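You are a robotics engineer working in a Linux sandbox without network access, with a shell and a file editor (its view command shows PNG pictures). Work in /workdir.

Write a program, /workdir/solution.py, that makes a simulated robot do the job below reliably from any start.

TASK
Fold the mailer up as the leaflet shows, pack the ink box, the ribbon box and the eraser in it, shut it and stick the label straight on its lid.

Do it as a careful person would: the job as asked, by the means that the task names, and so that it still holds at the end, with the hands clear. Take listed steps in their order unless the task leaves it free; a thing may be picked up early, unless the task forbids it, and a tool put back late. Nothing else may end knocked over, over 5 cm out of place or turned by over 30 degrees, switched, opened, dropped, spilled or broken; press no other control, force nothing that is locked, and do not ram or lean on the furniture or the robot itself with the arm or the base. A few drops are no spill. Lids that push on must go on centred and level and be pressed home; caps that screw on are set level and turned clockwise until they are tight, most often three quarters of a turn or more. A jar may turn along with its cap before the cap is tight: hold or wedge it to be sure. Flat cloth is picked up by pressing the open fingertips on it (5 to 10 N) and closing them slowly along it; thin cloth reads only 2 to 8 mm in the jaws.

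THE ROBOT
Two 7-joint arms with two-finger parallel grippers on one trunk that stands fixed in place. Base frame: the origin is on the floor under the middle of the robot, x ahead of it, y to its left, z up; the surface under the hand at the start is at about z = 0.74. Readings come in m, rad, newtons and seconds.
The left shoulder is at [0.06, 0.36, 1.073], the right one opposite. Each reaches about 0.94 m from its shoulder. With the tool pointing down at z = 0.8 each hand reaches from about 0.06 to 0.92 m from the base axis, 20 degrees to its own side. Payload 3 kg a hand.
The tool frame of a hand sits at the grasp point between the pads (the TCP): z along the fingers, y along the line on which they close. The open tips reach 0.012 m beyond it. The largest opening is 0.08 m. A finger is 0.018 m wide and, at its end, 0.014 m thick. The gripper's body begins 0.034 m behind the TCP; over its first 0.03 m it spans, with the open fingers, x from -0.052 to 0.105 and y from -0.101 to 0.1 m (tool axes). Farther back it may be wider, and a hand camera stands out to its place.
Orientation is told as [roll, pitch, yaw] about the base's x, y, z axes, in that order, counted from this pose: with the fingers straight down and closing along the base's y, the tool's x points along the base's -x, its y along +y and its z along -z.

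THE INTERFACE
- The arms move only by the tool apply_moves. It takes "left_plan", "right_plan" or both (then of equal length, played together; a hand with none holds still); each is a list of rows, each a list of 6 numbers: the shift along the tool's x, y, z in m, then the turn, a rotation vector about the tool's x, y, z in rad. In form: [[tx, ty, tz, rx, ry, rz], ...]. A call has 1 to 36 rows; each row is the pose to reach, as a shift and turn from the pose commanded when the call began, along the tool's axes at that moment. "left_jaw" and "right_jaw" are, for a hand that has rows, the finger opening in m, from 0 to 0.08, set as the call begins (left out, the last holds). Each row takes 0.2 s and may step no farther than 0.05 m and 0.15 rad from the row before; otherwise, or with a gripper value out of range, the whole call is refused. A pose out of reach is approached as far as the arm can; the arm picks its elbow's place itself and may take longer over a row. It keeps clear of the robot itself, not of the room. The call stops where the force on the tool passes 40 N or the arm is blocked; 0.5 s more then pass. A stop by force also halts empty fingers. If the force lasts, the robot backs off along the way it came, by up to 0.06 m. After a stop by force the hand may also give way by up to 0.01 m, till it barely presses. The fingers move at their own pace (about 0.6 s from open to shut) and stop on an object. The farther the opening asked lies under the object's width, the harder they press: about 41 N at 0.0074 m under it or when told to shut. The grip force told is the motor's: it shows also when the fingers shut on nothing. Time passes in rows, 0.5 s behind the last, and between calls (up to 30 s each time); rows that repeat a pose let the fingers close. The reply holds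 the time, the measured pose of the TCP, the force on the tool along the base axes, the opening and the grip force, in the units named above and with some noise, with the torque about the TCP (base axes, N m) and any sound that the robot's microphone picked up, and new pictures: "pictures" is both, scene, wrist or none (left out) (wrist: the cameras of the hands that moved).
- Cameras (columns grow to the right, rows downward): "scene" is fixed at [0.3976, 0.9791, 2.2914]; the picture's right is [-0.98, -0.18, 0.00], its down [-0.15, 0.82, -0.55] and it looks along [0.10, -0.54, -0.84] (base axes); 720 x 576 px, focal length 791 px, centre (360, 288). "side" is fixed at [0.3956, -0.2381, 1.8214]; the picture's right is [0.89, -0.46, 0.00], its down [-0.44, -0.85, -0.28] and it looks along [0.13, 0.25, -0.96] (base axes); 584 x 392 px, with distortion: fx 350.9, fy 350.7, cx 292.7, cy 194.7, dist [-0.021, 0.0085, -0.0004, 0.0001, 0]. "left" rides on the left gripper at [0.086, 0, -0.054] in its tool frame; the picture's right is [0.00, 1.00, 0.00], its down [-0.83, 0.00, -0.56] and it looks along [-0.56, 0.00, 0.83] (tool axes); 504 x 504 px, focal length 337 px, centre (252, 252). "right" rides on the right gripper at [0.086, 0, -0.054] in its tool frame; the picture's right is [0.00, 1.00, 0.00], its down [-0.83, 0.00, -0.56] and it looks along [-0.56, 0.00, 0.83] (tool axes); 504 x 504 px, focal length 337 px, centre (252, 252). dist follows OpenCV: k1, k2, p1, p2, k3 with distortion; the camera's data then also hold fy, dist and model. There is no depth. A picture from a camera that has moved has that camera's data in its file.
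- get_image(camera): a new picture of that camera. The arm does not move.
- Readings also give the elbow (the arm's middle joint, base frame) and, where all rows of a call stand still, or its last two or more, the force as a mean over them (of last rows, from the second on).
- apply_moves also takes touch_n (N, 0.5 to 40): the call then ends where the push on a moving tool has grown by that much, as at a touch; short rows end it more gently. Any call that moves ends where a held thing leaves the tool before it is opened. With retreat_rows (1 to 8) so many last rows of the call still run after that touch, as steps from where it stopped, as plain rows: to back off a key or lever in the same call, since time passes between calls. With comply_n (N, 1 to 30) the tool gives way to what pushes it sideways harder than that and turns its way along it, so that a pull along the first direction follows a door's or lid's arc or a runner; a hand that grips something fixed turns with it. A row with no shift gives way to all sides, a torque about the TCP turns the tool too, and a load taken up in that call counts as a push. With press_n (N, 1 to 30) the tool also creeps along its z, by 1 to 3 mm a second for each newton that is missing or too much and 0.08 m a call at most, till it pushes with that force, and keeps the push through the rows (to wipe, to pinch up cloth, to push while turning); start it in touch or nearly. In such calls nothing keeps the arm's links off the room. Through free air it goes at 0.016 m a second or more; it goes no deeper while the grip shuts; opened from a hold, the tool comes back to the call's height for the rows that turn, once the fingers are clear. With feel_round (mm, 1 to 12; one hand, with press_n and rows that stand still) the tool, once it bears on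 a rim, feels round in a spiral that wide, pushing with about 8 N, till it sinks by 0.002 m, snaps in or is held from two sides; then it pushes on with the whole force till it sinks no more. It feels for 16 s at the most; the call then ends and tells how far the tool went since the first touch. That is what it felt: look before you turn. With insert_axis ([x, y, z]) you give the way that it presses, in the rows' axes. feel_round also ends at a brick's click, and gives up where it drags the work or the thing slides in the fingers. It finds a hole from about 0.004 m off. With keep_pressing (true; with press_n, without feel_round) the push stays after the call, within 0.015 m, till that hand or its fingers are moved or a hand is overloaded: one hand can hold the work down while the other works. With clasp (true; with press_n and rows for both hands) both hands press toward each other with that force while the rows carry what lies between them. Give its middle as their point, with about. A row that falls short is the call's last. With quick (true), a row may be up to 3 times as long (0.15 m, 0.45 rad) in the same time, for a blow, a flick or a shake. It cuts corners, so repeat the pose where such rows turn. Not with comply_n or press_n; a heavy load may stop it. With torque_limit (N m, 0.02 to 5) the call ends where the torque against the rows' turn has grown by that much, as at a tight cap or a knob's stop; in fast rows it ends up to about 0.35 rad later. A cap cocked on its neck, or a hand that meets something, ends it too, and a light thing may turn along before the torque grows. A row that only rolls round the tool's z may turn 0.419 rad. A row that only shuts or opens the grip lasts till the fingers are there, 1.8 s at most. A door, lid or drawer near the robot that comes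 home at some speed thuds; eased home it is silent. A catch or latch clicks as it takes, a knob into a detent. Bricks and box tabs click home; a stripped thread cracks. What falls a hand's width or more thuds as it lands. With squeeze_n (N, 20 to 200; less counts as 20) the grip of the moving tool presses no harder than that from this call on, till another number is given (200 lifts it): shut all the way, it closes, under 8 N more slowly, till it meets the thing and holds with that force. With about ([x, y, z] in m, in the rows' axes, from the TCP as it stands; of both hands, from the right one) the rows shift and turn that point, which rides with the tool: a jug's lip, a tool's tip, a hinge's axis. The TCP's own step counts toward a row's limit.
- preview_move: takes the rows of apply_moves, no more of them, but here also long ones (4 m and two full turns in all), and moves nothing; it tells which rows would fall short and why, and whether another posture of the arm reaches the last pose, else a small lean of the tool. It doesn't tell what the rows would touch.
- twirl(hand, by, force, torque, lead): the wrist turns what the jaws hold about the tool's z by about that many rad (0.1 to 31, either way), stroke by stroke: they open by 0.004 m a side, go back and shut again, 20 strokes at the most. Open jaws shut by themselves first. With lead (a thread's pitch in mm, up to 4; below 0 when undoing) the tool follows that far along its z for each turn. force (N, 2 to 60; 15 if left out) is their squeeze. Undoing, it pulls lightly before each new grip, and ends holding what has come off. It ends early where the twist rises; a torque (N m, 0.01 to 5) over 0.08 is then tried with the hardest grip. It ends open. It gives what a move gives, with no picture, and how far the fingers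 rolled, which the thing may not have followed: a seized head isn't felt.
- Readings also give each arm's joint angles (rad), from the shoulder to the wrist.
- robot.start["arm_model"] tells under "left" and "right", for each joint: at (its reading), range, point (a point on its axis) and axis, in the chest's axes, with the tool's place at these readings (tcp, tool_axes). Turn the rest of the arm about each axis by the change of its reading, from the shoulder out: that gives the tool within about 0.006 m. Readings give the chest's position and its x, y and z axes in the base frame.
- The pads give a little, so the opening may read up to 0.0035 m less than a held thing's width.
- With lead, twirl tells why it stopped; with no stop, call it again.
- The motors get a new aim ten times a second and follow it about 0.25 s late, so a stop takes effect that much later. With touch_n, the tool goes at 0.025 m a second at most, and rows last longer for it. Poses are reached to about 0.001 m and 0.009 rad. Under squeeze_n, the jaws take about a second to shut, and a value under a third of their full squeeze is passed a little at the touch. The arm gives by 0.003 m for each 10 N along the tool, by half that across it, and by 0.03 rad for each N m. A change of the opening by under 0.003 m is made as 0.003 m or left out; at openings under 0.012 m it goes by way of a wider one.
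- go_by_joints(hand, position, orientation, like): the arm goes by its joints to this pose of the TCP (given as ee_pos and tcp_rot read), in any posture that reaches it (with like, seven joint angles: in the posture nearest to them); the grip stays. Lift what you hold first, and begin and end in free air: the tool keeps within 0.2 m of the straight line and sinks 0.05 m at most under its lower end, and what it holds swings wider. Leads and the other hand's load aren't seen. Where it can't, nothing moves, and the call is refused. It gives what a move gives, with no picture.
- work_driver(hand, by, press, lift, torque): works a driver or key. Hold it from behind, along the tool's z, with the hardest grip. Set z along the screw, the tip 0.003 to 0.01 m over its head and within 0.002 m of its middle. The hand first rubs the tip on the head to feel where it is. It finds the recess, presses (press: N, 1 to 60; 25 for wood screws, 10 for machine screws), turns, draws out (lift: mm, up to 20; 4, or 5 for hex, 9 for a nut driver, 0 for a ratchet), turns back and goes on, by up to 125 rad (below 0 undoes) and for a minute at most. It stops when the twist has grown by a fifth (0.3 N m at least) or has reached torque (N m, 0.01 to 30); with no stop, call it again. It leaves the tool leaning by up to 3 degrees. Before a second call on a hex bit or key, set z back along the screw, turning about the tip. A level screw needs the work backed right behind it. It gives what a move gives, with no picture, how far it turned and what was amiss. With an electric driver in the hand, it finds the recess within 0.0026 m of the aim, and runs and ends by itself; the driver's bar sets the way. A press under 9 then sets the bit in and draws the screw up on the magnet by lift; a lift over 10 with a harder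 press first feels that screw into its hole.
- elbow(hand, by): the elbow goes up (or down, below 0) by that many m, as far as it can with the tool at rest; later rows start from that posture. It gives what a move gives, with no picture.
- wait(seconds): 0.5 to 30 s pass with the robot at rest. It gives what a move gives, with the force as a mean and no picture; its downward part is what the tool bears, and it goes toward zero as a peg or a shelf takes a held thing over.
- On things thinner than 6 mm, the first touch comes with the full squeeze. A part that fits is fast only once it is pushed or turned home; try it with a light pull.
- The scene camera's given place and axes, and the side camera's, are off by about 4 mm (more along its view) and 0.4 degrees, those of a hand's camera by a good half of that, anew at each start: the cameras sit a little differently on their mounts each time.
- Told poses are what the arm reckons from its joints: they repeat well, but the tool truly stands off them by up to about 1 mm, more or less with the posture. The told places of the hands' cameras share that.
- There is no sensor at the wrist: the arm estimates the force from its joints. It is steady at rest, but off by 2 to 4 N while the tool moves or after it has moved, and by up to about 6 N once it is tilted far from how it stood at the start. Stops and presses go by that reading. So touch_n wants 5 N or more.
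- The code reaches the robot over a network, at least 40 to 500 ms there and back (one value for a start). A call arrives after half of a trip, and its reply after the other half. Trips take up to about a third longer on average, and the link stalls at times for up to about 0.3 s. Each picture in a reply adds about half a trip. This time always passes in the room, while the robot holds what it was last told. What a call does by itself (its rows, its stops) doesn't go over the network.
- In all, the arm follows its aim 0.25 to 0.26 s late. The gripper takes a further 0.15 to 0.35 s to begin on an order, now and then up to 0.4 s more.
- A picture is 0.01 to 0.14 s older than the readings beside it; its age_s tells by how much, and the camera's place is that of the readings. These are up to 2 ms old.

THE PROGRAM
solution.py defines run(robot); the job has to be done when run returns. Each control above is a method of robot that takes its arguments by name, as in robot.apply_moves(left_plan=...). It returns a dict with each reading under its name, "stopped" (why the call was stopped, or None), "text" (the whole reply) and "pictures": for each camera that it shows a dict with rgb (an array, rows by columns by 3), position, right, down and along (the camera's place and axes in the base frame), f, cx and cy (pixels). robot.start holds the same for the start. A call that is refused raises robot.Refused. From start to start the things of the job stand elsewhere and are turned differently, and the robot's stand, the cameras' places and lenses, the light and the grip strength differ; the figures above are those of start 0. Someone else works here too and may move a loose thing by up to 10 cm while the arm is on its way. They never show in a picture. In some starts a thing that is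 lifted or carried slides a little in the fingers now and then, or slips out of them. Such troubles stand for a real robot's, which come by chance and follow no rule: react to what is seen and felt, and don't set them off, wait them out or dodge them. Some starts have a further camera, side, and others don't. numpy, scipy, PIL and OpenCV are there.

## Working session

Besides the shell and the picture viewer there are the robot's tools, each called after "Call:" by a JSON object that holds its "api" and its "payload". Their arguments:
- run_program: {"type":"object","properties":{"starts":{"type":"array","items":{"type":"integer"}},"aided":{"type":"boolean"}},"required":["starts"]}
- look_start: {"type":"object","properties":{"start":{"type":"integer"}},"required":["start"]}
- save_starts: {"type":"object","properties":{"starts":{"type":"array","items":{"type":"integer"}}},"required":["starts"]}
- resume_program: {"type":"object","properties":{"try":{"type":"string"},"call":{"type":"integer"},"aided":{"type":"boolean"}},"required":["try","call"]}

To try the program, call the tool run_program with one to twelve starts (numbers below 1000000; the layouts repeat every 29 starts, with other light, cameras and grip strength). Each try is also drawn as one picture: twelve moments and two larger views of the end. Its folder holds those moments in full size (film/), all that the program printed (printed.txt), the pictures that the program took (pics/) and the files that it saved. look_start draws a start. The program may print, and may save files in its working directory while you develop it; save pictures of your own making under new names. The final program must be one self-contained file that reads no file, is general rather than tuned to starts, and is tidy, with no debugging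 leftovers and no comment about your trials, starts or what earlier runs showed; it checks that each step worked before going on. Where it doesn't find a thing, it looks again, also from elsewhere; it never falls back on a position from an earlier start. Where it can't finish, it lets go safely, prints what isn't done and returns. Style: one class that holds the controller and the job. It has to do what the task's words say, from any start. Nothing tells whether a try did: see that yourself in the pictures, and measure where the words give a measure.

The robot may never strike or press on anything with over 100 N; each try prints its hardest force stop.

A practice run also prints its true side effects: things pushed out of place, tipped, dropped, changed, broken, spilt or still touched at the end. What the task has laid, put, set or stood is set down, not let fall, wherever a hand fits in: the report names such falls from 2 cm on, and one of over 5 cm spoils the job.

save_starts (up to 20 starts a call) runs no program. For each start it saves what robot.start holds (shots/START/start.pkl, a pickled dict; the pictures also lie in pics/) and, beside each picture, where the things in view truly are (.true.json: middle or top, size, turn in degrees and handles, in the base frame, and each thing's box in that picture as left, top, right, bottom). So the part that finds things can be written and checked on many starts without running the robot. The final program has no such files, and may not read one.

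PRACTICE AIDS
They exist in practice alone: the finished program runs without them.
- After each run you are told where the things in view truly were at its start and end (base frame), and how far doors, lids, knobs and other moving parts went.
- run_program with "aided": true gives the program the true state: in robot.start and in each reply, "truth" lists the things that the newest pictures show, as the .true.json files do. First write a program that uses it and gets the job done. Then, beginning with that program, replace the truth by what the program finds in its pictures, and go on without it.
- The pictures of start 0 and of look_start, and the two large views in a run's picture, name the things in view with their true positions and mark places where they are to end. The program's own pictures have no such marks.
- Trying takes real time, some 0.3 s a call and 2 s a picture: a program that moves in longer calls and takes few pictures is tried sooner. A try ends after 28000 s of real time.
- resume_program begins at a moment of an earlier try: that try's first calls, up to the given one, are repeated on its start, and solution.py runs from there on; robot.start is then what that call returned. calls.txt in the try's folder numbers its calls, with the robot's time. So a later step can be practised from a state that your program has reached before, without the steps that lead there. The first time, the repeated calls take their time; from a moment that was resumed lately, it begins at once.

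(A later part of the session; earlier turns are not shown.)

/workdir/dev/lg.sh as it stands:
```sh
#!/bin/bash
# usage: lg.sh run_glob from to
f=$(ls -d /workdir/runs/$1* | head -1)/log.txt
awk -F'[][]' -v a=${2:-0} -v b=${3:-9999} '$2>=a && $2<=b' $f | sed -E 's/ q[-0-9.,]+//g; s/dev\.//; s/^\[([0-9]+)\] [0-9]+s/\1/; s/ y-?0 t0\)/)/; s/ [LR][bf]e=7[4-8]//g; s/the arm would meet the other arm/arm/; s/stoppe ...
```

```bash
cd /workdir; awk '$2>1280' runs/120_start120/calls.txt | tr '\n' ';' | sed 's/ s apply_moves//g' | cut -c1-2500; echo; ls runs/120_start120/pics | grep png | tail -40 | tr '\n' ' '; echo; grep -n 'grip\|held\|label' runs/121_start120/marks.txt | cut -c1-150
```

```text
539 1281.0;540 1282.9;541 1284.7;542 1286.6;543 1288.8;544 1291.5;545 1292.5;546 1298.3;547 1301.2;548 1302.5;549 1304.4;550 1305.6;551 1307.5;552 1310.3;553 1312.0;554 1314.7;555 1316.4 s go_by_joints;556 1317.9;557 1319.0;558 1322.7;559 1324.2 s go_by_joints;560 1325.6;561 1328.9;562 1330.4;563 1331.4;564 1335.3;565 1336.8;566 1337.2 s preview_move;567 1338.6;568 1339.0 s preview_move;569 1344.3;570 1345.8;571 1347.2;572 1347.6 s preview_move;573 1349.0;574 1349.4 s preview_move;575 1349.8 s preview_move;576 1354.2;577 1356.1;578 1359.6;579 1362.1;580 1365.3;581 1367.4;582 1369.9;583 1371.3;584 1374.8;585 1376.3;586 1377.3;587 1379.8;588 1381.3;589 1383.1;590 1384.6;591 1385.7;592 1388.1;593 1389.6;594 1391.6;595 1393.2 s go_by_joints;596 1394.7;597 1395.7;598 1399.6;599 1401.9;600 1404.5;601 1406.0;602 1407.0;603 1410.0;604 1412.3;605 1413.7;606 1414.8;607 1417.2;608 1418.7;609 1420.7;610 1422.2;611 1423.3;612 1426.7;613 1428.2;614 1430.6;615 1432.1;616 1433.1;617 1435.2;618 1436.6;619 1438.9;620 1440.3;621 1441.4;622 1443.9;623 1445.3;624 1447.4;625 1448.8;626 1449.9;627 1452.5;628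 1454.0;629 1456.9;630 1458.3;631 1459.4;632 1461.2;633 1462.7;634 1463.7;635 1466.1;636 1467.5;637 1469.4;638 1470.8;639 1471.9;640 1474.4;641 1475.9;642 1478.0;643 1479.4;644 1480.5;645 1483.5;646 1484.9;647 1487.6;648 1489.0;649 1490.1;650 1492.7;651 1494.1;652 1496.4;653 1497.8;654 1498.9;655 1501.4;656 1502.9 s go_by_joints;657 1504.3;658 1506.4;659 1507.9;660 1508.9;661 1513.1;662 1515.3 s go_by_joints;663 1516.7;664 1519.4;665 1520.9;666 1522.0;667 1524.2;668 1525.6;669 1527.9;670 1529.4;671 1530.5;672 1533.0;673 1534.4;674 1536.5;675 1537.9;676 1539.0;677 1542.4;678 1543.8;679 1546.7;680 1548.1;681 1549.1;682 1551.0;683 1552.5;684 1553.5;685 1556.1;686 1557.6;687 1560.2;688 1561.7;689 1562.7;690 1565.1;691 1566.6;692 1568.8;693 1570.2;694 1571.3;695 1575.1;696 1576.5;697 1579.9;698 1582.2;699 1583.2;700 1585.7;701 1587.2;702 1589.4;703 1590.8;704 1591.9;705 1594.4;706 1595.8;707 1597.9;708 1599.3 s go_by_joints;709 1600.7;710 1601.8;711 1605.2;712 1606.6 s go_by_joints;713 1608.0;714 1610.5;715 1612.0;716 1613.1;717 1615.9;718 1617.4;719 1619.6;720 1621.1;721 1622.2;722 1624.7;723 1626.2;724 1628.5;725 1629.9;726 1631.0;727 1634.4;728 1636.6;729 1639.5;730 1641.0;731 1642.1;

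674_left.png 674_right.png 679_right.png 684_left.png 684_right.png 689_left.png 689_right.png 694_right.png 697_right.png 702_left.png 702_right.png 707_left.png 707_right.png 712_right.png 718_left.png 718_right.png 724_left.png 724_right.png 730_right.png 735_left.png 735_right.png 740_left.png 740_right.png 745_right.png 748_right.png 753_left.png 753_right.png 758_left.png 758_right.png 764_right.png 769_left.png 769_right.png 775_left.png 775_right.png 781_right.png 786_left.png 786_right.png 791_left.png 791_right.png 796_right.png 
1:[10] 16s label spot 1.95  M(-2,-0,1 y-0 t0) 
2:[59] 118s label spot 1.98  M(-2,-1,1 y-0 t0) 
3:[90] 188s label spot 1.88  M(-2,-1,1 y-0 t0) 
4:[114] 246s label spot 1.88  M(4,2,2 y0 t0) 
5:[139] 307s label spot 1.95  M(2,-2,2 y0 t0) 
31:[552] 1300s label contrast 1.10  M(-0,0,1 y-0 t0) LAB(4,-0,0 y1 t0) Lbe=89 Lo=90 Lr=88 Rbe=89 Rfe=89 Ri=92 Ro=90 Rr=88 Rw=92
32:[562] 1315s grip 180 0 4  M(-0,0,1 y-0 t0) LAB(1,0,0 y0 t0) back=91 Lr=88 Rbe=89 Rfe=89 Ri=92 Ro=90 Rr=88 Rw=92
35:[575] 1352s label contrast 0.58  M(-0,0,1 y-0 t0) LAB(21,3,121 y1 t54) back=91 front=89 Lr=88 lid=92 Rfe=89 Ri=92 Ro=90 Rr=88 Rw=92 tuck=88
36:[575] 1352s held [ -1.4 -22.4] -180.0  M(-0,0,1 y-0 t0) LAB(21,3,121 y1 t54) back=91 front=89 Lr=88 lid=92 Rfe=89 Ri=92 Ro=90 Rr=88 Rw=92 tuck=88
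41:[621] 1458s label contrast 0.87  M(0,-1,1 y1 t0) LAB(19,1,58 y-0 t3) back=91 front=89 Lr=88 lid=92 Rfe=89 Ri=92 Ro=90 Rr=88 Rw=92 tuck=88
42:[621] 1458s label at [19.5  1.9] -0.8  M(0,-1,1 y1 t0) LAB(19,1,58 y-0 t3) back=91 front=89 Lr=88 lid=92 Rfe=89 Ri=92 Ro=90 Rr=88 Rw=92 tuck=88
```

```bash
cd /workdir; n=$(grep -n 'pinch_front' runs/121_start120/log.txt | head -1 | cut -d: -f1); dev/lg.sh 121_start120 $((n-1)) $((n+48)) 200 | sed -E 's/ Lbe=8[0-9]| Lfe=7[0-9]//g'; echo; dev/lg.sh 121_start121 377 396 200 | sed -E 's/ Lbe=8[0-9]| Lfe=7[0-9]//g'
```

```text
309 fold_side.pinch_front L(-66.1,-54.3,61.5) F(-1,2,1) o69.5 M(-0,-0,2) back=64 front=82
310 fold_side.pinch_front L(-65.8,-54.4,24.5) F(-0,2,1) o69.5 M(-0,-0,2) back=64 front=82
311 fold_side.pinch_front L(-66.2,-50.6,24.3) F(-1,1,1) o2.8 M(-0,1,1) back=63 front=90
312 pinch_front.nudge L(-65.8,-50.3,24.3) F(-2,-3,18) o2.8 M(1,1,2) back=63 front=90
313 fly.glide R(233.8,-21.8,29.8) F(-0,-0,1) o4.4 M(1,1,2) back=63 front=90
314 fold_inner.bite R(211.3,-22.2,3.2) F(1,-1,8) o4.1 M(1,1,2) front=90
315 fold_inner.bite R(229.5,-22.3,1.2) F(0,-1,-0) o4.4 M(1,1,2) back=63 front=90
316 fold_inner.bite R(229.0,-22.3,1.2) F(2,-1,0) o3.9 M(1,1,2) front=90
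317 feel.nudge R(227.9,-22.3,1.4) F(9,-0,0) o3.0 M(1,1,2) front=90
318 fold_side.fold_inner R(220.6,-22.0,33.0) F(-0,0,2) o4.4 M(-0,1,2) front=90 Ri=15
319 fold_side.fold_inner R(231.3,-21.7,3.1) F(-0,1,2) o4.4 M(-0,1,2) back=63 front=90 Ri=15
320 fold_side.fold_inner R(187.8,-21.9,43.3) F(1,-0,1) o3.9 M(-0,1,2) front=90 Ri=63 Rr=12
321 fold_side.fold_inner R(121.1,0.1,15.2) F(3,0,5) o3.9 M(0,3,2 y1 t0) front=90 Rfe=82 Ri=154 Ro=2 Rr=15
322 fold_side.fold_inner R(181.8,0.3,79.4) F(-0,-1,-2) o4.4 M(0,3,2 y1 t0) front=90 Ri=82 Ro=1 Rr=1
323 fold_side.lift_outer R(159.7,-15.3,21.6) F(-0,0,1) o40.3 M(0,3,2 y1 t0) front=90 Ri=82 Ro=1 Rr=1
324 fold_side.lift_outer R(156.8,-15.5,21.8) F(1,-1,0) o2.8 M(0,2,2 y1 t0) front=90 Ri=87 Ro=1 Rr=2
325 fold_side.lift_outer R(103.9,-15.6,82.3) F(1,0,-4) o2.8 M(1,3,2 y1 t0) front=89 Rbe=82 Rfe=88 Ri=29 Ro=77 Rr=-2
326 fold_side.lift_outer R(102.6,-14.5,80.3) F(-0,-1,-0) o19.8 M(1,3,2 y1 t0) front=89 Rfe=86 Ri=73 Ro=53 Rr=1
327 fold_side.lift_outer R(114.6,-14.5,83.9) F(-4,-0,1) o79.6 M(1,3,2 y1 t0) front=89 Rfe=84 Ri=74 Ro=36 Rr=1
328 fold_side.push_outer R(117.1,-15.2,45.4) F(-1,2,2) o79.6 M(1,3,2 y1 t0) front=89 Rfe=84 Ri=77 Ro=35 Rr=1
329 fold_side.push_outer R(62.9,-14.5,73.4) F(4,1,-1) o80.0 M(1,3,2 y1 t0) front=89 Rbe=90 Rfe=90 Ri=76 Ro=90 Rr=2
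330 fold_side.push_outer R(67.1,-14.4,71.2) F(2,2,2) o70.6 M(0,3,2 y1 t0) front=90 Lo=1 Rbe=90 Rfe=90 Ri=76 Ro=90 Rr=2
331 fold_side.push_outer R(69.6,-14.3,69.1) F(-0,1,2) o62.8 M(0,3,2 y1 t0) front=90 Lo=1 Rbe=90 Rfe=90 Ri=76 Ro=90 Rr=2
332 fold_side.push_outer R(72.8,-14.3,66.8) F(-0,1,2) o56.4 M(0,3,2 y1 t0) front=90 Lo=1 Rbe=90 Rfe=90 Ri=76 Ro=90 Rr=2
333 fold_side.push_outer R(74.7,-14.4,65.2) F(1,1,3) o50.6 M(0,3,2 y1 t0) front=90 Lo=1 Rbe=90 Rfe=90 Ri=76 Ro=90 Rr=2
334 fold_side.push_outer R(73.7,-14.6,30.3) F(1,1,4) o46.2 M(0,3,2 y1 t0) front=89 Lo=1 Rbe=90 Rfe=90 Ri=120 Ro=90 Rr=5
335 steady_back.palm R(73.8,-17.9,24.7) F(4,2,18) o46.0 M(0,3,1 y1 t0) front=89 Lo=1 Rbe=90 Rfe=90 Ri=120 Ro=90 Rr=10
336 fold_side.steady_back L(-65.8,-51.0,23.7) F(-1,0,-1) o29.7 M(0,2,1 y1 t0) front=89 Rbe=90 Rfe=90 Ri=121 Ro=90 Rr=10
337 fold_side.steady_back L(-66.1,-47.0,62.9) F(1,1,-0) o29.7 M(0,2,1 y1 t0) back=63 front=89 Rbe=90 Rfe=90 Ri=121 Ro=90 Rr=10
338 fly.glide L(-84.5,137.5,66.4) F(-1,1,0) o79.8 M(-1,2,1 y1 t0) back=63 front=89 lid=14 Rbe=90 Rfe=90 Ri=122 Ro=90 Rr=10
339 fly.glide L(-84.9,115.5,46.7) F(-0,0,0) o79.8 M(-1,2,1 y1 t0) back=63 front=89 lid=14 Rbe=90 Rfe=90 Ri=122 Ro=90 Rr=10
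340 fold_side.steady_back L(-85.5,62.5,46.8) F(-1,3,1) o79.6 M(-1,1,1 y1 t0) back=88 front=89 Rbe=90 Rfe=90 Ri=122 Ro=90 Rr=9
341 fold_side.palm R(67.3,-17.4,15.1) F(7,-3,23) o45.8 M(-16,-1,1 y3 t0) back=86 front=89 lid=11 Rbe=90 Rfe=90 Ri=72 Ro=90 Rr=89 MOVED mailer [-2. 15.  0.] 2
342 latch.palm R(67.0,-18.9,16.6) F(1,0,6) o23.9 M(-16,-2,1 y3 t0) back=85 front=89 lid=12 Rbe=90 Rfe=90 Ri=83 Ro=90 Rr=80 STOP row 8 (right hand): the held thing left the tool; the commanded p
343 latch.palm R(67.2,-18.8,16.2) F(-0,-0,7) o23.7 M(-16,-2,1 y3 t0) back=85 front=89 lid=12 Rbe=90 Rfe=90 Ri=81 Ro=90 Rr=82
344 latch.palm R(70.9,-20.0,17.8) F(-3,-2,4) o15.6 M(-19,-1,2 y1 t0) back=86 front=89 lid=10 Rbe=89 Rfe=89 Ri=107 Ro=90 Rr=68 STOP row 6 (right hand): the held thing left the tool; the commande
345 latch.palm R(70.9,-20.1,17.5) F(-1,-3,4) o15.6 M(-18,-1,1 y2 t0) back=86 front=89 lid=11 Rbe=89 Rfe=89 Ri=104 Ro=90 Rr=71
346 latch.palm R(72.4,-20.2,18.6) F(-2,-2,-0) o12.0 M(-17,-3,2 y2 t0) back=84 front=89 lid=12 Rbe=90 Rfe=90 Ri=108 Ro=90 Rr=70
347 latch.palm R(72.3,-20.4,18.6) F(-2,-3,-0) o9.4 M(-18,-2,2 y2 t0) back=84 front=89 lid=13 Rbe=90 Rfe=90 Ri=110 Ro=90 Rr=70
348 latch.palm R(71.7,-20.5,18.1) F(0,-5,15) o9.2 M(-18,-2,2 y2 t0) back=85 front=89 lid=12 Rbe=90 Rfe=90 Ri=110 Ro=90 Rr=70
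349 latch.palm R(71.5,-20.4,17.6) F(2,-7,23) o9.4 M(-18,-2,2 y1 t0) back=85 front=89 lid=12 Rbe=90 Rfe=90 Ri=108 Ro=90 Rr=72
350 latch.palm R(71.6,-20.2,16.8) F(2,-8,25) o9.4 M(-18,-1,2 y1 t0) back=86 front=89 lid=11 Rbe=90 Rfe=90 Ri=100 Ro=90 Rr=80 | heard: click
351 latch.palm R(71.2,-19.3,15.4) F(-2,-6,15) o30.4 M(-18,-1,1 y1 t0) back=87 front=89 lid=10 Rbe=90 Rfe=90 Ri=90 Ro=90 Rr=90
352 latch.palm R(70.4,-18.9,15.1) F(-1,-6,22) o30.4 M(-19,-1,1 y1 t0) back=87 front=89 lid=10 Rbe=90 Rfe=90 Ri=90 Ro=90 Rr=90
353 fly.glide L(-60.1,-15.4,189.6) F(-0,1,-1) o0.0 M(1,0,2 y1 t0) back=87 front=89 Rbe=90 Rfe=90 Ri=90 Ro=90 Rr=91
354 fly.glide L(-60.0,-15.4,190.2) F(-1,1,-1) o0.0 M(1,0,2 y1 t0) back=87 front=89 Rbe=90 Rfe=90 Ri=90 Ro=90 Rr=91
355 fold_side.tip_lid_back L(-60.4,164.3,116.4) F(-1,-1,2) o0.0 M(1,1,1) back=84 front=89 lid=-58 Rbe=90 Rfe=90 Ri=90 Ro=90 Rr=91 tuck=-2
356 fly.glide L(-160.2,-0.5,189.7) F(-0,1,0) o0.0 M(1,2,2) back=88 front=89 lid=-28 Rbe=90 Rfe=90 Ri=90 Ro=90 Rr=91
357 fold_side.lift R(90.7,-18.3,17.7) F(-2,-1,-0) o30.4 M(1,2,1) back=88 front=89 lid=-28 Rbe=89 Rfe=89 Ri=90 Ro=90 Rr=90
358 lift.settle R(90.6,-17.8,95.0) F(-1,0,-1) o30.4 M(1,2,1) back=88 front=89 lid=-28 Rbe=89 Rfe=89 Ri=90 Ro=90 Rr=90

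377 fold_side.push_outer R(117.2,-14.5,46.0) F(2,-0,-1) o79.9 M(0,1,2) front=90 Lr=1 Rbe=81 Rfe=85 Ri=94 Ro=46 Rr=22
378 fold_side.push_outer R(62.9,-15.2,73.0) F(5,-2,-2) o80.1 M(0,2,2) front=90 Rbe=89 Rfe=89 Ri=79 Ro=89 Rr=21 Rw=-1
379 fold_side.push_outer R(67.1,-14.1,70.9) F(4,-2,-0) o70.0 M(-1,2,2) front=90 Rbe=89 Rfe=89 Ri=79 Ro=89 Rr=21 Rw=-1
380 fold_side.push_outer R(70.2,-14.3,69.3) F(4,-1,-1) o63.1 M(-1,2,2) front=90 Rbe=89 Rfe=89 Ri=79 Ro=89 Rr=21 Rw=-1
381 fold_side.push_outer R(72.3,-14.7,67.3) F(3,0,-1) o56.3 M(-1,2,2) front=90 Rbe=89 Rfe=90 Ri=79 Ro=90 Rr=20 Rw=-1
382 fold_side.push_outer R(75.2,-15.0,65.9) F(3,1,-2) o50.3 M(-1,2,2) front=90 Rbe=89 Rfe=89 Ri=79 Ro=89 Rr=20 Rw=-1
383 fold_side.push_outer R(73.8,-15.0,30.4) F(5,-0,-0) o46.1 M(-1,2,2) front=90 Lr=1 Rbe=88 Rfe=89 Ri=103 Ro=87 Rr=25
384 steady_back.palm R(73.5,-17.7,24.7) F(4,1,11) o45.7 M(-1,2,1) front=90 Lr=1 Rbe=88 Rfe=89 Ri=105 Ro=88 Rr=28
385 fold_side.steady_back L(-66.9,-51.5,24.3) F(1,1,-0) o29.6 M(-1,2,1) front=72 Lr=1 Rbe=88 Rfe=89 Ri=104 Ro=88 Rr=28
386 fold_side.steady_back L(-66.4,-47.1,63.9) F(1,1,-0) o29.6 M(-2,4,1 y-1 t0) back=66 front=73 Rbe=88 Rfe=88 Ri=103 Ro=87 Rr=30
387 fly.glide L(-85.1,138.0,66.6) F(-3,1,0) o79.7 M(-2,4,2 y-1 t0) back=66 front=72 lid=13 Rbe=88 Rfe=88 Ri=102 Ro=87 Rr=31
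388 fly.glide L(-85.6,115.6,46.9) F(-1,-1,0) o79.7 M(-2,4,2 y-1 t0) back=66 front=72 lid=13 Rbe=88 Rfe=88 Ri=102 Ro=87 Rr=31
389 fold_side.steady_back L(-85.6,62.6,46.9) F(1,1,-3) o79.7 M(-2,2,2) back=88 front=72 Lw=1 Rbe=89 Rfe=88 Ri=102 Ro=87 Rr=32
390 fold_side.palm R(66.6,-16.1,19.0) F(9,-3,23) o45.7 M(-14,1,1 y2 t0) back=87 front=71 Lw=1 lid=9 Rbe=100 Rfe=95 Ri=99 Ro=91 Rr=48
391 latch.palm R(66.5,-16.9,19.4) F(2,-0,8) o28.2 M(-15,1,1 y2 t0) back=87 front=72 Lw=1 lid=10 Rbe=89 Rfe=89 Ri=111 Ro=89 Rr=44
392 latch.palm R(68.8,-18.5,20.0) F(-3,-2,4) o26.7 M(-13,-1,2 y1 t0) back=86 front=72 Lw=1 lid=11 Rbe=89 Rfe=89 Ri=113 Ro=89 Rr=43
393 latch.palm R(71.2,-19.6,20.6) F(-1,-3,1) o26.7 M(-11,-2,2 y1 t1) back=86 front=72 Lw=1 lid=11 Rbe=89 Rfe=89 Ri=113 Ro=89 Rr=43
394 latch.palm R(71.2,-19.6,20.6) F(-1,-3,1) o26.5 M(-11,-2,2 y1 t1) back=86 front=72 Lw=1 lid=11 Rbe=89 Rfe=89 Ri=114 Ro=89 Rr=43
395 recover.let_go L(-85.5,62.5,46.7) F(2,1,-2) o79.7 M(-11,-2,2 y1 t1) back=86 front=72 Lw=1 lid=11 Rbe=89 Rfe=89 Ri=114 Ro=89 Rr=43
396 let_go.glide L(-85.9,91.1,116.9) F(-1,2,0) o79.7 M(-10,-1,2 y1 t1) back=78 front=73 Lw=1 lid=12 Rbe=89 Rfe=89 Ri=114 Ro=89 Rr=43
```

```bash
cd /workdir; ls -d runs/11[0-9]_* | tr '\n' ' '; for r in runs/117_* runs/118_* runs/121_*; do echo $r $(grep -h 'inspect' $r/marks.txt | sed -n 1p | cut -c1-10) $(grep -h -m1 'steady_back.palm' $r/log.txt | sed -E 's/ q[-0-9.,]+//g' | grep -o 'R(.*t[0-9]*)\|R[ior]=[0-9]*' | tr '\n' ' '); grep -h -m1 'fold_side.palm' $r/log.txt | sed -E 's/ q[-0-9.,]+//g' | grep -o 'R(.*t[0-9]*)\|R[ior]=[0-9]*' | tr '\n' ' '; echo; done
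```

```text
runs/110_start5 runs/111_start14 runs/111_start16 runs/111_start17 runs/111_start18 runs/111_start19 runs/111_start2 runs/111_start20 runs/111_start21 runs/111_start23 runs/111_start24 runs/111_start26 runs/111_start27 runs/112_start24 runs/113_start28 runs/113_start30 runs/113_start31 runs/113_start33 runs/113_start34 runs/113_start36 runs/113_start38 runs/113_start43 runs/113_start51 runs/113_start53 runs/113_start55 runs/113_start56 runs/114_start36 runs/115_start29 runs/115_start32 runs/115_start33 runs/115_start34 runs/115_start35 runs/115_start37 runs/115_start39 runs/115_start41 runs/115_start44 runs/115_start46 runs/115_start55 runs/115_start72 runs/116_start29 runs/116_start32 runs/116_start34 runs/116_start35 runs/116_start36 runs/116_start39 runs/116_start40 runs/116_start42 runs/116_start45 runs/116_start47 runs/116_start55 runs/116_start72 runs/117_start34 runs/117_start48 runs/117_start49 runs/117_start50 runs/117_start52 runs/117_start54 runs/117_start55 runs/117_start57 runs/117_start58 runs/117_start59 runs/117_start63 runs/117_start84 runs/118_start34 runs/119_start100 runs/119_start101 runs/119_start102 runs/119_start103 runs/119_start104 runs/119_start105 runs/119_start106 runs/119_start107 runs/119_start108 runs/119_start109 runs/119_start110 runs/119_start111 runs/117_start34 [123] 232s R(73.4,-18.8,24.6) F(1,2,14) o45.9 M(-2,2,1 y0 t0) Ri=124 Ro=90 Rr=8

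runs/117_start48 [123] 237s R(73.1,-17.9,24.7) F(1,-0,16) o45.6 M(-1,3,1 y1 t0) Ri=124 Ro=90 Rr=7
R(67.0,-16.4,15.4) F(4,-1,18) o45.6 M(-15,1,1 y3 t0) Ri=78 Ro=90 Rr=86 
runs/117_start49 [192] 418s R(73.5,-16.7,25.3) F(1,0,19) o46.0 M(-0,1,1 y0 t0) Ri=124 Ro=89 Rr=6
R(67.9,-16.7,15.3) F(5,0,19) o45.8 M(-12,-1,1 y1 t0) Ri=74 Ro=90 Rr=88 
runs/117_start50 [127] 257s R(73.1,-18.3,25.0) F(0,-1,15) o45.6 M(-1,2,1 y1 t0) Ri=126 Ro=90 Rr=5
R(67.3,-17.6,15.6) F(3,-1,19) o45.6 M(-15,-2,1 y3 t0) Ri=80 Ro=90 Rr=84 
runs/117_start52 [147] 288s R(73.0,-18.4,25.5) F(3,1,17) o46.0 M(-1,2,1 y0 t0) Ri=125 Ro=89 Rr=5
R(68.4,-18.3,15.5) F(6,0,18) o45.8 M(-12,-3,1 y3 t0) Ri=73 Ro=90 Rr=88 
runs/117_start54 [195] 383s R(73.3,-17.4,24.9) F(2,-0,14) o46.0 M(-0,2,1 y0 t0) Ri=124 Ro=90 Rr=7
R(68.7,-17.1,15.4) F(7,-2,18) o45.6 M(-13,-0,1 y1 t0) Ri=78 Ro=90 Rr=86 
runs/117_start55 [122] 230s R(73.3,-17.8,25.3) F(-0,1,12) o46.2 M(-1,3,1 y-0 t0) Ri=125 Ro=90 Rr=5
R(67.4,-17.7,15.4) F(5,-1,18) o45.9 M(-14,-0,1 y2 t0) Ri=78 Ro=90 Rr=85 
runs/117_start57 [121] 236s R(73.5,-17.4,25.2) F(1,-1,17) o46.2 M(-1,2,1 y0 t0) Ri=126 Ro=89 Rr=5
R(69.1,-16.2,15.4) F(7,-0,21) o46.2 M(-12,-1,1 y3 t0) Ri=74 Ro=90 Rr=88 
runs/117_start58 [109] 209s R(73.7,-18.0,24.5) F(2,-1,16) o45.9 M(0,0,1 y0 t0) Ri=122 Ro=90 Rr=9
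R(68.1,-17.4,15.0) F(6,-1,19) o45.5 M(-14,-4,1 y3 t0) Ri=75 Ro=90 Rr=88 
runs/117_start59 [116] 237s R(74.3,-18.6,24.8) F(7,3,19) o45.9 M(1,2,1 y1 t0) Ri=121 Ro=90 Rr=10
R(67.5,-18.0,15.2) F(8,-1,23) o45.6 M(-15,-4,1 y5 t0) Ri=76 Ro=91 Rr=85 
runs/117_start63 [125] 244s R(72.0,-18.2,25.4) F(2,3,17) o46.1 M(-2,1,1 y0 t0) Ri=126 Ro=90 Rr=4

runs/117_start84 [124] 252s R(72.6,-17.8,24.6) F(1,-2,13) o46.7 M(-3,2,1 y0 t0) Ri=126 Ro=89 Rr=5
R(66.8,-16.3,15.3) F(3,-1,18) o46.7 M(-15,1,1 y2 t0) Ri=81 Ro=90 Rr=83 
runs/118_start34 [293] 609s R(73.1,-17.4,25.6) F(-1,3,16) o45.9 M(-2,2,1 y0 t0) Ri=126 Ro=89 Rr=5
R(67.4,-17.4,15.1) F(4,-0,18) o45.9 M(-14,-0,1 y2 t0) Ri=72 Ro=90 Rr=90 
runs/121_start120 [194] 440s R(73.8,-17.9,24.7) F(4,2,18) o46.0 M(0,3,1 y1 t0) Ri=120 Ro=90 Rr=10
R(67.3,-17.4,15.1) F(7,-3,23) o45.8 M(-16,-1,1 y3 t0) Ri=72 Ro=90 Rr=89 
runs/121_start121 [122] 227s R(72.9,-18.7,25.1) F(6,-2,14) o43.9 M(-1,4,1 y0 t0) Ri=129 Ro=89 Rr=2
R(66.5,-16.6,19.9) F(8,-1,27) o47.3 M(-14,2,1 y2 t0) Ri=114 Ro=91 Rr=30 
```

```bash
cd /workdir; dev/lg.sh 121_start121 186 310 170 | grep -v ' watch\.' ; grep -m3 '' runs/121_start121/log.txt | cut -c1-100
```

```text
187 travel.glide L(-199.0,90.0,201.1) F(1,0,1) o50.0 M(-0,-1,2) Lbe=-1 lid=14 Rbe=-1 Rfe=-15 tuck=1
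188 travel.glide L(-198.9,90.0,201.1) F(1,-0,1) o50.0 M(-0,-1,2) Lbe=-1 lid=14 Rbe=-1 Rfe=-15 tuck=1
189 travel.glide R(178.3,-0.4,110.6) F(2,-1,1) o69.5 M(-0,-1,2) front=87 lid=14 Rbe=-1 Rfe=-15 tuck=1
190 travel.glide R(178.5,-1.1,10.1) F(1,-1,-2) o69.5 M(-0,-1,2) back=55 front=87 Lbe=-1 Rbe=-1 Rfe=-15
191 feel.nudge R(178.3,-1.1,3.7) F(2,-1,4) o69.5 M(-0,-1,2) back=55 front=87 Rbe=-1 Rfe=-15 tuck=1
192 feel.nudge R(178.3,-1.0,3.2) F(6,-7,24) o69.4 M(-0,-1,2) back=55 front=87 Rbe=-1 Rfe=-15 tuck=1
193 hold_down.nudge R(178.2,-1.0,3.3) F(3,-2,22) o69.4 M(-0,-1,2) back=55 front=87 Rbe=-1 Rfe=-15 tuck=1
194 attempt.fold_ears L(-122.2,61.5,23.3) F(1,-2,0) o50.0 M(-0,-1,2) Lbe=-1 Rbe=-1 Rfe=-15
195 attempt.fold_ears L(-43.5,35.8,19.7) F(-1,-2,-0) o50.2 M(-0,-1,2) back=61 front=87 Lbe=149 lid=13 Rbe=-1 Rfe=-15
196 attempt.fold_ears L(-43.5,35.6,19.8) F(-1,-2,0) o50.2 M(-0,-1,2) back=61 front=87 Lbe=149 lid=13 Rbe=-1 Rfe=-15
197 attempt.fold_ears L(-90.7,-3.7,88.8) F(-0,0,-1) o50.0 M(-0,-1,2) Lbe=79 Lfe=-15 Rbe=-1 Rfe=-15
198 fly.glide L(-94.5,-36.8,47.1) F(-0,2,1) o70.0 M(1,3,3 y-1 t1) front=82 Lbe=79 Lfe=-9 Lo=1 Rbe=-1 Rfe=-15 Ri=1 Ro=-3 Rr=1 STOP row 9 (left hand):  at 46 N (the reading
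199 fly.glide R(177.8,0.0,3.2) F(2,-1,25) o69.5 M(1,3,3 y-1 t1) front=81 Lbe=79 Lfe=-10 Lo=1 Rbe=-1 Rfe=-15 Ri=1 Ro=-3 Rr=1
200 fly.glide L(-95.6,-45.8,36.4) F(-1,1,0) o70.0 M(5,10,3 y-3 t1) front=67 Lbe=79 Lfe=-10 Lo=1 Rbe=-1 Rfe=-13 Ri=1 Ro=-3 Rr=1 STOP row 3 (left hand):  at 53 N (the readi
201 recover.let_go L(-95.9,-46.2,36.5) F(-0,0,-1) o80.1 M(4,9,2 y-3 t1) front=69 Lbe=79 Lfe=-10 Rbe=-1 Rfe=-13 Ri=1 Ro=-2 Rr=1
202 let_go.glide L(-96.0,-32.3,106.8) F(0,-0,-0) o80.1 M(4,9,2 y-3 t1) front=69 Lbe=79 Lfe=-10 Rbe=-1 Rfe=-13 Ro=-2 Rr=1
203 recover.let_go R(177.9,1.0,3.7) F(2,-2,3) o79.7 M(4,9,2 y-3 t0) front=69 Lbe=79 Lfe=-10 Rbe=-1 Rfe=-13 Ro=-2 Rr=1
204 let_go.glide R(180.9,0.7,73.2) F(-0,0,-1) o79.6 M(4,9,2 y-3 t0) front=69 Lbe=79 Lfe=-10 Rbe=-1 Rfe=-13 Ro=-2 Rr=1
205 travel.glide L(-146.2,38.9,246.7) F(1,0,-0) o80.1 M(4,9,2 y-3 t0) back=61 front=69 Rbe=-1 Rfe=-13 Ro=-2 Rr=1 tuck=1
206 travel.glide L(-232.8,156.8,340.1) F(1,-1,1) o80.1 M(4,9,2 y-3 t0) back=61 front=69 lid=13 Rbe=-1 Rfe=-13 Ro=-2 Rr=1 tuck=1
207 travel.straighten L(-230.1,159.0,340.2) F(1,1,0) o80.1 M(4,9,2 y-3 t0) back=61 front=69 lid=13 Rbe=-1 Rfe=-13 Ro=-2 Rr=1 tuck=1
208 travel.glide L(-145.5,41.2,245.9) F(1,-1,-1) o80.1 M(4,9,2 y-3 t0) back=61 front=69 Rbe=-1 Rfe=-13 Ro=-2 Rr=1 tuck=1
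209 travel.glide L(-145.5,41.3,245.9) F(1,-1,-1) o80.1 M(4,9,2 y-3 t0) back=61 front=69 Rbe=-1 Rfe=-13 Ro=-2 Rr=1 tuck=1
210 travel.glide R(144.7,39.0,245.3) F(1,-1,-2) o79.6 M(4,9,2 y-3 t0) Lbe=79 Lfe=-10 lid=13 Rbe=-1 Rfe=-13 Ro=-2 tuck=1
211 travel.glide R(144.8,39.1,245.1) F(1,-1,-2) o79.6 M(4,9,2 y-3 t0) Lbe=79 Lfe=-10 lid=13 Rbe=-1 Rfe=-13 Ro=-2 tuck=1
213 travel.glide L(-199.9,89.1,200.2) F(1,1,2) o50.0 M(0,-0,2) Lbe=79 lid=13 Rbe=-1 Rfe=-13 tuck=1
214 travel.glide L(-200.1,89.5,199.0) F(1,1,2) o50.0 M(0,-0,2) Lbe=79 lid=13 Rbe=-1 Rfe=-13 tuck=1
215 travel.glide R(177.7,0.4,110.7) F(1,0,0) o69.5 M(0,-0,2) Lbe=79 lid=13 Rbe=-1 Rfe=-13 Ro=-2 Rr=1 tuck=1
216 travel.glide R(177.8,0.4,10.1) F(2,-1,-1) o69.5 M(0,-0,2) back=61 front=69 Rbe=-1 Rfe=-13 Ro=-2 Rr=1 tuck=1
217 feel.nudge R(177.5,0.7,3.7) F(1,-0,1) o69.5 M(0,-1,2) back=61 front=69 Rbe=-1 Rfe=-13 Ro=-2 Rr=1 tuck=1
218 feel.nudge R(177.5,0.7,3.4) F(4,-3,12) o69.5 M(0,-1,2) back=61 front=69 Rbe=-1 Rfe=-13 Ro=-2 Rr=1 tuck=1
219 feel.nudge R(177.5,0.7,3.2) F(7,-5,23) o69.5 M(0,-1,2) back=61 front=69 Rbe=-1 Rfe=-13 Ro=-2 Rr=1 tuck=1
220 hold_down.nudge R(177.5,0.7,3.2) F(3,-5,22) o69.5 M(0,-1,2) back=61 front=69 Rbe=-1 Rfe=-13 Ro=-2 Rr=1 tuck=1
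221 attempt.fold_ears L(-120.2,55.2,24.7) F(2,0,-2) o50.0 M(0,-1,2) Lbe=79 Rbe=-1 Rfe=-13 Ro=-2 Rr=1
222 attempt.fold_ears L(-42.3,34.1,21.3) F(-1,-2,-0) o50.2 M(0,-1,2) back=58 front=69 Lbe=145 lid=13 Rbe=-1 Rfe=-13 Ri=1 Ro=-2
223 attempt.fold_ears L(-42.5,34.1,21.4) F(-1,-2,-0) o50.2 M(0,-0,2) back=58 front=69 Lbe=144 lid=13 Rbe=-1 Rfe=-13 Ri=1 Ro=-2
224 attempt.fold_ears L(-89.3,-5.2,91.7) F(1,1,1) o50.0 M(0,-0,2) Lbe=81 Lfe=-10 Rbe=-1 Rfe=-13 Ri=1 Ro=-2
225 fly.glide L(-94.2,-62.7,21.9) F(-7,-4,3) o71.2 M(2,7,3 y-2 t1) front=30 Lbe=81 Lfe=-2 Lo=1 Rbe=-1 Rfe=-7 Ri=1 Ro=-3 Rr=1
226 attempt.fold_ears L(-55.1,-20.3,24.7) F(-0,1,1) o70.6 M(23,32,2 y-11 t0) front=54 Lbe=81 Lfe=49 Rbe=-1 Rfe=-10 Ro=-1 MOVED mailer [ 24. -22.  -1.] -9 STOP row 19 (rig
227 attempt.fold_ears R(180.3,1.5,3.2) F(12,-4,28) o69.5 M(23,32,2 y-11 t0) front=54 Lbe=81 Lfe=49 Rbe=-1 Rfe=-10 Ro=-1
228 attempt.fold_ears L(-41.0,-25.1,22.6) F(-26,-1,9) o74.5 M(24,28,1 y-10 t0) front=52 Lbe=81 Lfe=121 Rbe=-1 Rfe=-7 Ri=1 Rr=-1
229 attempt.fold_ears L(-72.3,-21.6,90.8) F(0,1,-2) o70.4 M(23,30,2 y-10 t0) front=55 Lbe=81 Lfe=63 Rbe=-1 Rfe=-10 Ri=1 Ro=-1
230 fold_ears.lift R(179.9,1.6,5.5) F(2,-1,-1) o69.5 M(23,30,2 y-10 t0) front=55 Lbe=81 Lfe=63 Rbe=-1 Rfe=-10 Ri=1 Ro=-1
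231 lift.settle R(180.4,1.9,92.5) F(2,-1,-0) o69.5 M(23,30,2 y-10 t0) front=55 Lbe=81 Lfe=63 Rbe=-1 Rfe=-10 Ri=1 Ro=-1
232 travel.glide L(-144.4,41.3,247.0) F(0,-1,-2) o80.1 M(23,30,2 y-10 t0) back=58 front=55 lid=13 Rbe=-1 Rfe=-10 Ri=1 Ro=-1
233 travel.glide L(-242.3,138.3,341.0) F(0,-1,-0) o80.1 M(23,30,2 y-10 t0) back=58 front=55 lid=13 Rbe=-1 Rfe=-10 Ri=1 Ro=-1 tuck=1
234 travel.straighten L(-242.6,136.4,340.2) F(3,0,2) o80.1 M(23,30,2 y-10 t0) back=58 front=55 lid=13 Rbe=-1 Rfe=-10 Ri=1 Ro=-1 tuck=1
235 travel.glide L(-144.9,39.9,246.3) F(0,0,1) o80.1 M(23,30,2 y-10 t0) back=58 front=55 lid=13 Rbe=-1 Rfe=-10 Ri=1 Ro=-1
236 travel.glide L(-145.0,40.1,246.3) F(0,0,0) o80.1 M(23,30,2 y-10 t0) back=58 front=55 lid=13 Rbe=-1 Rfe=-10 Ri=1 Ro=-1
237 travel.glide R(144.5,40.2,246.1) F(3,-0,-1) o79.6 M(23,30,2 y-10 t0) Lbe=81 Lfe=63 lid=13 Rbe=-1 Rfe=-10 Ro=-1 tuck=1
238 travel.glide R(144.5,40.5,246.3) F(3,-0,-1) o79.6 M(23,30,2 y-10 t0) Lbe=81 Lfe=63 lid=13 Rbe=-1 Rfe=-10 tuck=1
240 travel.glide L(-200.4,90.3,199.6) F(1,0,2) o50.0 M(1,-0,2) Lbe=81 Lfe=63 lid=13 Rbe=-1 tuck=1
241 travel.glide L(-200.2,90.2,199.8) F(1,-0,2) o50.0 M(1,-0,2) Lbe=81 Lfe=63 lid=13 Rbe=-1 tuck=1
242 travel.glide R(177.5,-0.4,110.1) F(1,-1,-0) o69.5 M(1,-0,2) Lbe=81 lid=13 Rbe=-1 Rfe=-10 Ri=1 Ro=-1 tuck=1
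243 travel.glide R(177.9,-0.0,10.2) F(1,-0,-1) o69.5 M(1,-0,2) back=58 front=55 Rbe=-1 Rfe=-10 Ri=1 Ro=-1 tuck=1
244 feel.nudge R(178.0,0.3,3.8) F(2,-1,3) o69.5 M(1,-0,2) back=58 front=55 Rbe=-1 Rfe=-10 Ri=1 Ro=-1 tuck=1
245 feel.nudge R(177.9,0.4,3.4) F(8,-5,26) o69.5 M(1,-0,2) back=58 front=55 Rbe=-1 Rfe=-10 Ri=1 Ro=-1 tuck=1
246 hold_down.nudge R(178.0,0.3,3.4) F(4,-2,22) o69.5 M(1,-0,2) back=58 front=55 Rbe=-1 Rfe=-10 Ri=1 Ro=-1 tuck=1
247 attempt.fold_ears L(-121.8,56.7,23.7) F(2,1,1) o50.0 M(1,-0,2) Lbe=81 Rbe=-1 Rfe=-10 Ri=1 Ro=-1
248 attempt.fold_ears L(-43.0,34.2,19.7) F(-0,-2,-3) o50.2 M(1,-0,2) back=58 Lbe=144 Lfe=63 lid=13 Rbe=-1 Rfe=-10 Ro=-1
249 attempt.fold_ears L(-43.1,34.1,19.8) F(0,-2,-2) o50.0 M(1,-0,2) back=58 Lbe=143 Lfe=63 lid=13 Rbe=-1 Rfe=-10 Ro=-1
250 attempt.fold_ears L(-89.9,-5.6,89.6) F(-1,2,-1) o50.0 M(1,-0,2) Lbe=82 Lfe=63 Rbe=-1 Rfe=-10 Ro=-1
251 fly.glide L(-92.1,-60.0,20.2) F(-1,1,1) o70.0 M(1,-0,2) front=55 Lbe=82 Lfe=63 Rbe=-1 Rfe=-10 Ro=-1
252 attempt.fold_ears L(-30.7,-26.3,19.9) F(-3,2,-0) o70.0 M(1,-0,2) back=58 front=60 Lbe=82 Lfe=138 Rbe=-1 Rfe=-10 Ro=-1
253 attempt.fold_ears L(-71.7,-22.4,89.9) F(1,2,-2) o70.0 M(1,-0,2) front=60 Lbe=82 Lfe=71 Rbe=-1 Rfe=-10 Ro=-1
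254 fold_ears.lift R(177.9,0.5,5.6) F(1,-1,-1) o69.5 M(1,-0,2) front=60 Lbe=82 Lfe=71 Rbe=-1 Rfe=-10 Ro=-1
255 lift.settle R(178.0,0.3,93.4) F(1,-1,-1) o69.5 M(1,-0,2) front=60 Lbe=82 Lfe=71 Rbe=-1 Ro=-1
256 travel.glide L(-144.2,39.5,245.9) F(0,-0,-1) o80.1 M(1,-0,2) back=58 lid=13 Rbe=-1 Rfe=-10 Ro=-1 tuck=1
257 travel.straighten L(-144.5,40.6,246.5) F(-1,1,2) o80.1 M(1,-0,2) back=58 lid=13 Rbe=-1 Rfe=-10 Ro=-1 tuck=1
258 travel.glide L(-144.4,39.3,246.4) F(-1,1,1) o80.1 M(1,-0,2) back=58 lid=13 Rbe=-1 Rfe=-10 Ro=-1 tuck=1
259 travel.glide R(144.7,39.7,246.7) F(2,-1,-0) o79.6 M(1,-0,2) Lbe=82 Lfe=71 lid=13 Rbe=-1 Rfe=-10 tuck=1
260 travel.glide R(144.6,39.6,246.4) F(2,-1,-1) o79.6 M(1,-0,2) Lbe=82 Lfe=71 lid=13 Rbe=-1 Rfe=-10 tuck=1
262 travel.glide R(200.2,90.1,199.9) F(0,-1,-0) o49.6 M(1,-1,2) Lbe=82 Lfe=71 lid=13 Rbe=-1 Ro=-1 tuck=1
263 travel.glide R(200.2,90.0,199.9) F(-0,-1,-0) o49.6 M(1,-1,2) Lbe=82 Lfe=71 lid=13 Rbe=-1 Ro=-1 tuck=1
264 travel.glide L(-177.7,0.2,109.4) F(-0,2,1) o70.0 M(1,-1,2) Lbe=82 Lfe=71 lid=13 Rbe=-1 tuck=1
265 travel.straighten L(-177.6,0.0,110.4) F(0,2,1) o70.0 M(1,-1,2) Lbe=82 Lfe=71 lid=13 Rbe=-1 tuck=1
266 travel.glide L(-178.4,0.3,9.3) F(0,-0,-2) o70.0 M(1,-1,2) back=58 front=60 Lbe=82 Lfe=71 Rbe=-1
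267 feel.nudge L(-178.7,0.7,3.8) F(-1,-2,6) o70.0 M(1,-1,2) back=58 front=60 Lbe=82 Lfe=71 Rbe=-1
268 feel.nudge L(-178.7,0.8,3.4) F(-1,-7,23) o70.0 M(1,-1,2) back=58 front=60 Lbe=82 Lfe=71 Rbe=-1
269 hold_down.nudge L(-178.7,0.8,3.4) F(-1,-3,22) o70.0 M(1,-1,2) back=58 front=60 Lbe=82 Lfe=71 Rbe=-1
270 attempt.fold_ears R(122.5,57.4,23.4) F(2,-0,-2) o49.6 M(1,-1,2) Lbe=82 Lfe=71 Rbe=-1 Ro=-1
271 attempt.fold_ears R(43.7,34.8,19.8) F(3,-0,1) o49.6 M(1,-1,2) back=62 Lbe=82 Lfe=71 lid=13 Rbe=149 Ro=-1
272 attempt.fold_ears R(43.6,34.6,19.9) F(3,0,1) o49.6 M(1,-1,2) back=62 Lbe=82 Lfe=71 lid=13 Rbe=148 Ro=-1
273 attempt.fold_ears R(90.2,-5.3,89.9) F(2,-1,-2) o49.6 M(1,-1,2) Lbe=82 Lfe=71 Rbe=79 Rfe=-10 Ro=-2
274 fly.glide R(93.9,-61.9,19.6) F(5,-4,3) o70.4 M(-1,9,2 y2 t0) front=26 Lbe=82 Lfe=71 Rbe=79 Rfe=-3
275 attempt.fold_ears R(43.1,-21.9,20.5) F(1,0,2) o69.5 M(-38,33,2 y11 t0) front=40 Lbe=82 Lfe=70 Rfe=54 MOVED mailer [31. 30.  0.] 9 STOP row 21 (left hand):  at 40 N (t
276 attempt.fold_ears L(-182.5,1.3,3.4) F(-9,-3,27) o70.0 M(-36,33,2 y10 t0) front=42 Lbe=82 Lfe=70 Rfe=55
277 attempt.fold_ears R(34.2,-24.8,19.5) F(8,2,3) o70.6 M(-36,33,2 y10 t0) front=38 Lbe=82 Lfe=70 Rfe=91
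278 attempt.fold_ears R(72.8,-21.4,90.1) F(1,-1,-0) o69.5 M(-35,34,2 y11 t0) front=51 Lbe=82 Lfe=70 Rfe=53
279 fold_ears.lift L(-182.4,2.3,4.4) F(-0,-0,0) o70.0 M(-34,35,2 y11 t0) front=51 Lbe=82 Lfe=70 Rfe=53
280 lift.settle L(-181.9,2.1,91.7) F(0,1,-1) o70.0 M(-34,35,2 y11 t0) front=51 Lbe=82 Lfe=70 Lw=-2 Rfe=53 Ro=-1
281 travel.glide R(144.8,40.0,247.3) F(1,-1,0) o79.6 M(-34,35,2 y11 t0) back=58 front=51 Lbe=82 Lfe=70 Lw=-2 lid=13 tuck=1
282 travel.straighten R(143.9,40.2,245.9) F(1,-0,-1) o79.6 M(-34,35,2 y11 t0) back=58 front=51 Lbe=82 Lfe=70 Lw=-2 lid=13 tuck=1
283 travel.glide R(144.7,39.6,246.0) F(1,-0,0) o79.6 M(-34,35,2 y11 t0) back=58 front=51 Lbe=82 Lfe=70 Lw=-2 lid=13 tuck=1
284 travel.glide L(-145.0,39.9,246.1) F(0,-1,-1) o80.1 M(-34,35,2 y11 t0) Lbe=82 Lfe=70 Lw=-2 lid=13 Rfe=53 tuck=1
285 travel.straighten L(-144.7,40.1,246.1) F(1,0,-0) o80.1 M(-34,35,2 y11 t0) Lbe=82 Lfe=70 Lw=-2 lid=13 Rfe=53 tuck=1
286 travel.glide L(-144.7,40.2,246.2) F(0,-0,1) o80.1 M(-34,35,2 y11 t0) Lbe=82 Lfe=70 Lw=-2 lid=13 Rfe=53 tuck=1
288 travel.glide R(200.5,90.4,200.3) F(2,-1,0) o49.6 M(1,1,2 y1 t0) Lbe=82 Lfe=70 Lw=-2 lid=13 tuck=1
289 travel.glide R(200.3,90.0,200.0) F(2,-1,0) o49.6 M(1,1,2 y1 t0) Lbe=82 Lfe=70 Lw=-2 lid=13 tuck=1
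290 travel.glide L(-178.1,-1.2,110.5) F(0,0,1) o70.0 M(1,1,2 y1 t0) Lbe=82 Lfe=70 Lw=-2 lid=13 tuck=1
291 travel.glide L(-177.9,-0.7,10.7) F(1,1,-0) o70.0 M(1,1,2 y1 t0) back=58 front=51 Lbe=82 Lfe=70 Lw=-2
292 feel.nudge L(-177.9,-0.6,3.9) F(0,-1,4) o70.0 M(1,1,2 y1 t0) back=58 front=51 Lbe=82 Lfe=70 Lw=-2
293 feel.nudge L(-178.0,-0.5,3.4) F(1,-8,26) o70.0 M(1,2,2 y1 t0) back=58 front=51 Lbe=82 Lfe=70 Lw=-2
294 hold_down.nudge L(-177.9,-0.5,3.4) F(1,-4,25) o70.0 M(1,2,2 y1 t0) back=58 front=51 Lbe=82 Lfe=70 Lw=-2
295 attempt.fold_ears R(121.3,57.2,24.0) F(4,0,-1) o49.6 M(1,2,2 y1 t0) Lbe=82 Lfe=70 Ro=-1
296 attempt.fold_ears R(42.9,34.5,20.3) F(2,-1,0) o49.6 M(1,2,2 y1 t1) back=58 Lbe=82 Lfe=70 lid=13 Rbe=145 Rfe=53 Ro=-2
297 attempt.fold_ears R(42.8,34.6,20.4) F(2,-1,0) o49.6 M(1,2,2 y1 t1) back=58 Lbe=82 Lfe=70 lid=13 Rbe=145 Rfe=53 Ro=-2
298 attempt.fold_ears R(89.9,-5.1,90.3) F(2,1,-1) o49.6 M(1,2,2 y1 t0) Lbe=82 Lfe=70 Rbe=81 Rfe=53 Ro=-2
299 fly.glide R(91.6,-60.3,20.0) F(2,-1,-0) o69.5 M(1,2,2 y1 t0) front=51 Lbe=82 Lfe=70 Rbe=81 Rfe=53 Ro=-2
300 attempt.fold_ears R(30.5,-26.2,20.6) F(2,-0,-0) o69.5 M(1,2,3 y1 t1) back=58 front=60 Lbe=82 Lfe=70 Rbe=81 Rfe=141 Ro=-2
301 attempt.fold_ears R(71.0,-22.2,90.6) F(1,0,-1) o69.5 M(1,2,2 y1 t1) front=59 Lbe=82 Lfe=70 Rbe=81 Rfe=73 Ro=-2
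302 fold_ears.lift L(-178.6,-0.6,5.9) F(-0,-0,-1) o70.0 M(-0,1,2 y1 t0) front=59 Lbe=82 Lfe=70 Rbe=81 Rfe=73 Ro=-2
303 lift.settle L(-178.9,-0.8,93.2) F(-1,-0,-0) o70.0 M(-0,1,2 y1 t0) front=59 Lbe=82 Lfe=70 Rbe=81 Rfe=73 Ro=-2
304 travel.glide R(144.5,40.2,246.6) F(2,-2,-1) o79.6 M(-0,1,2 y1 t0) front=59 Lbe=82 Lfe=70 Lw=-2 lid=13 tuck=1
305 travel.straighten R(144.8,40.0,246.3) F(2,-1,-1) o79.6 M(-0,1,2 y1 t0) front=59 Lbe=82 Lfe=70 Lw=-2 lid=13 tuck=1
306 travel.glide R(144.6,40.0,246.4) F(1,-1,-1) o79.6 M(-0,1,2 y1 t0) front=59 Lbe=82 Lfe=70 Lw=-2 lid=13 tuck=1
307 travel.glide L(-144.3,40.0,246.0) F(-0,-0,-1) o80.1 M(-0,1,2 y1 t0) Lbe=82 Lfe=70 Lw=-2 lid=13 Rbe=81 Rfe=73 tuck=1
308 travel.glide L(-144.1,40.1,246.0) F(-1,-1,-1) o80.1 M(-0,1,2 y1 t0) Lbe=82 Lfe=70 Lw=-2 lid=13 Rbe=81 Rfe=73 tuck=1
310 travel.glide R(214.0,-22.2,189.7) F(2,-0,-1) o4.4 M(0,-1,2) Lbe=82 Lw=-2 lid=13 Rbe=81 Rfe=73 Ro=-2 tuck=1
[1] 2s travel.glide R(444.2,-279.6,1151.0) F(0,-1,-1) o80.1 q-0.1,0.1,1.8 
clock: 2.8 / left_ee_pos: [0.5424, 0.3911, 1.0346] / left_tcp_rot: [0.0, 0.0, 0.0] / left_wrist_forc
[2] 3s travel.straighten R(444.7,-280.0,1151.5) F(-1,-1,-1) o80.1 q0.1,0.1,1.8 
```

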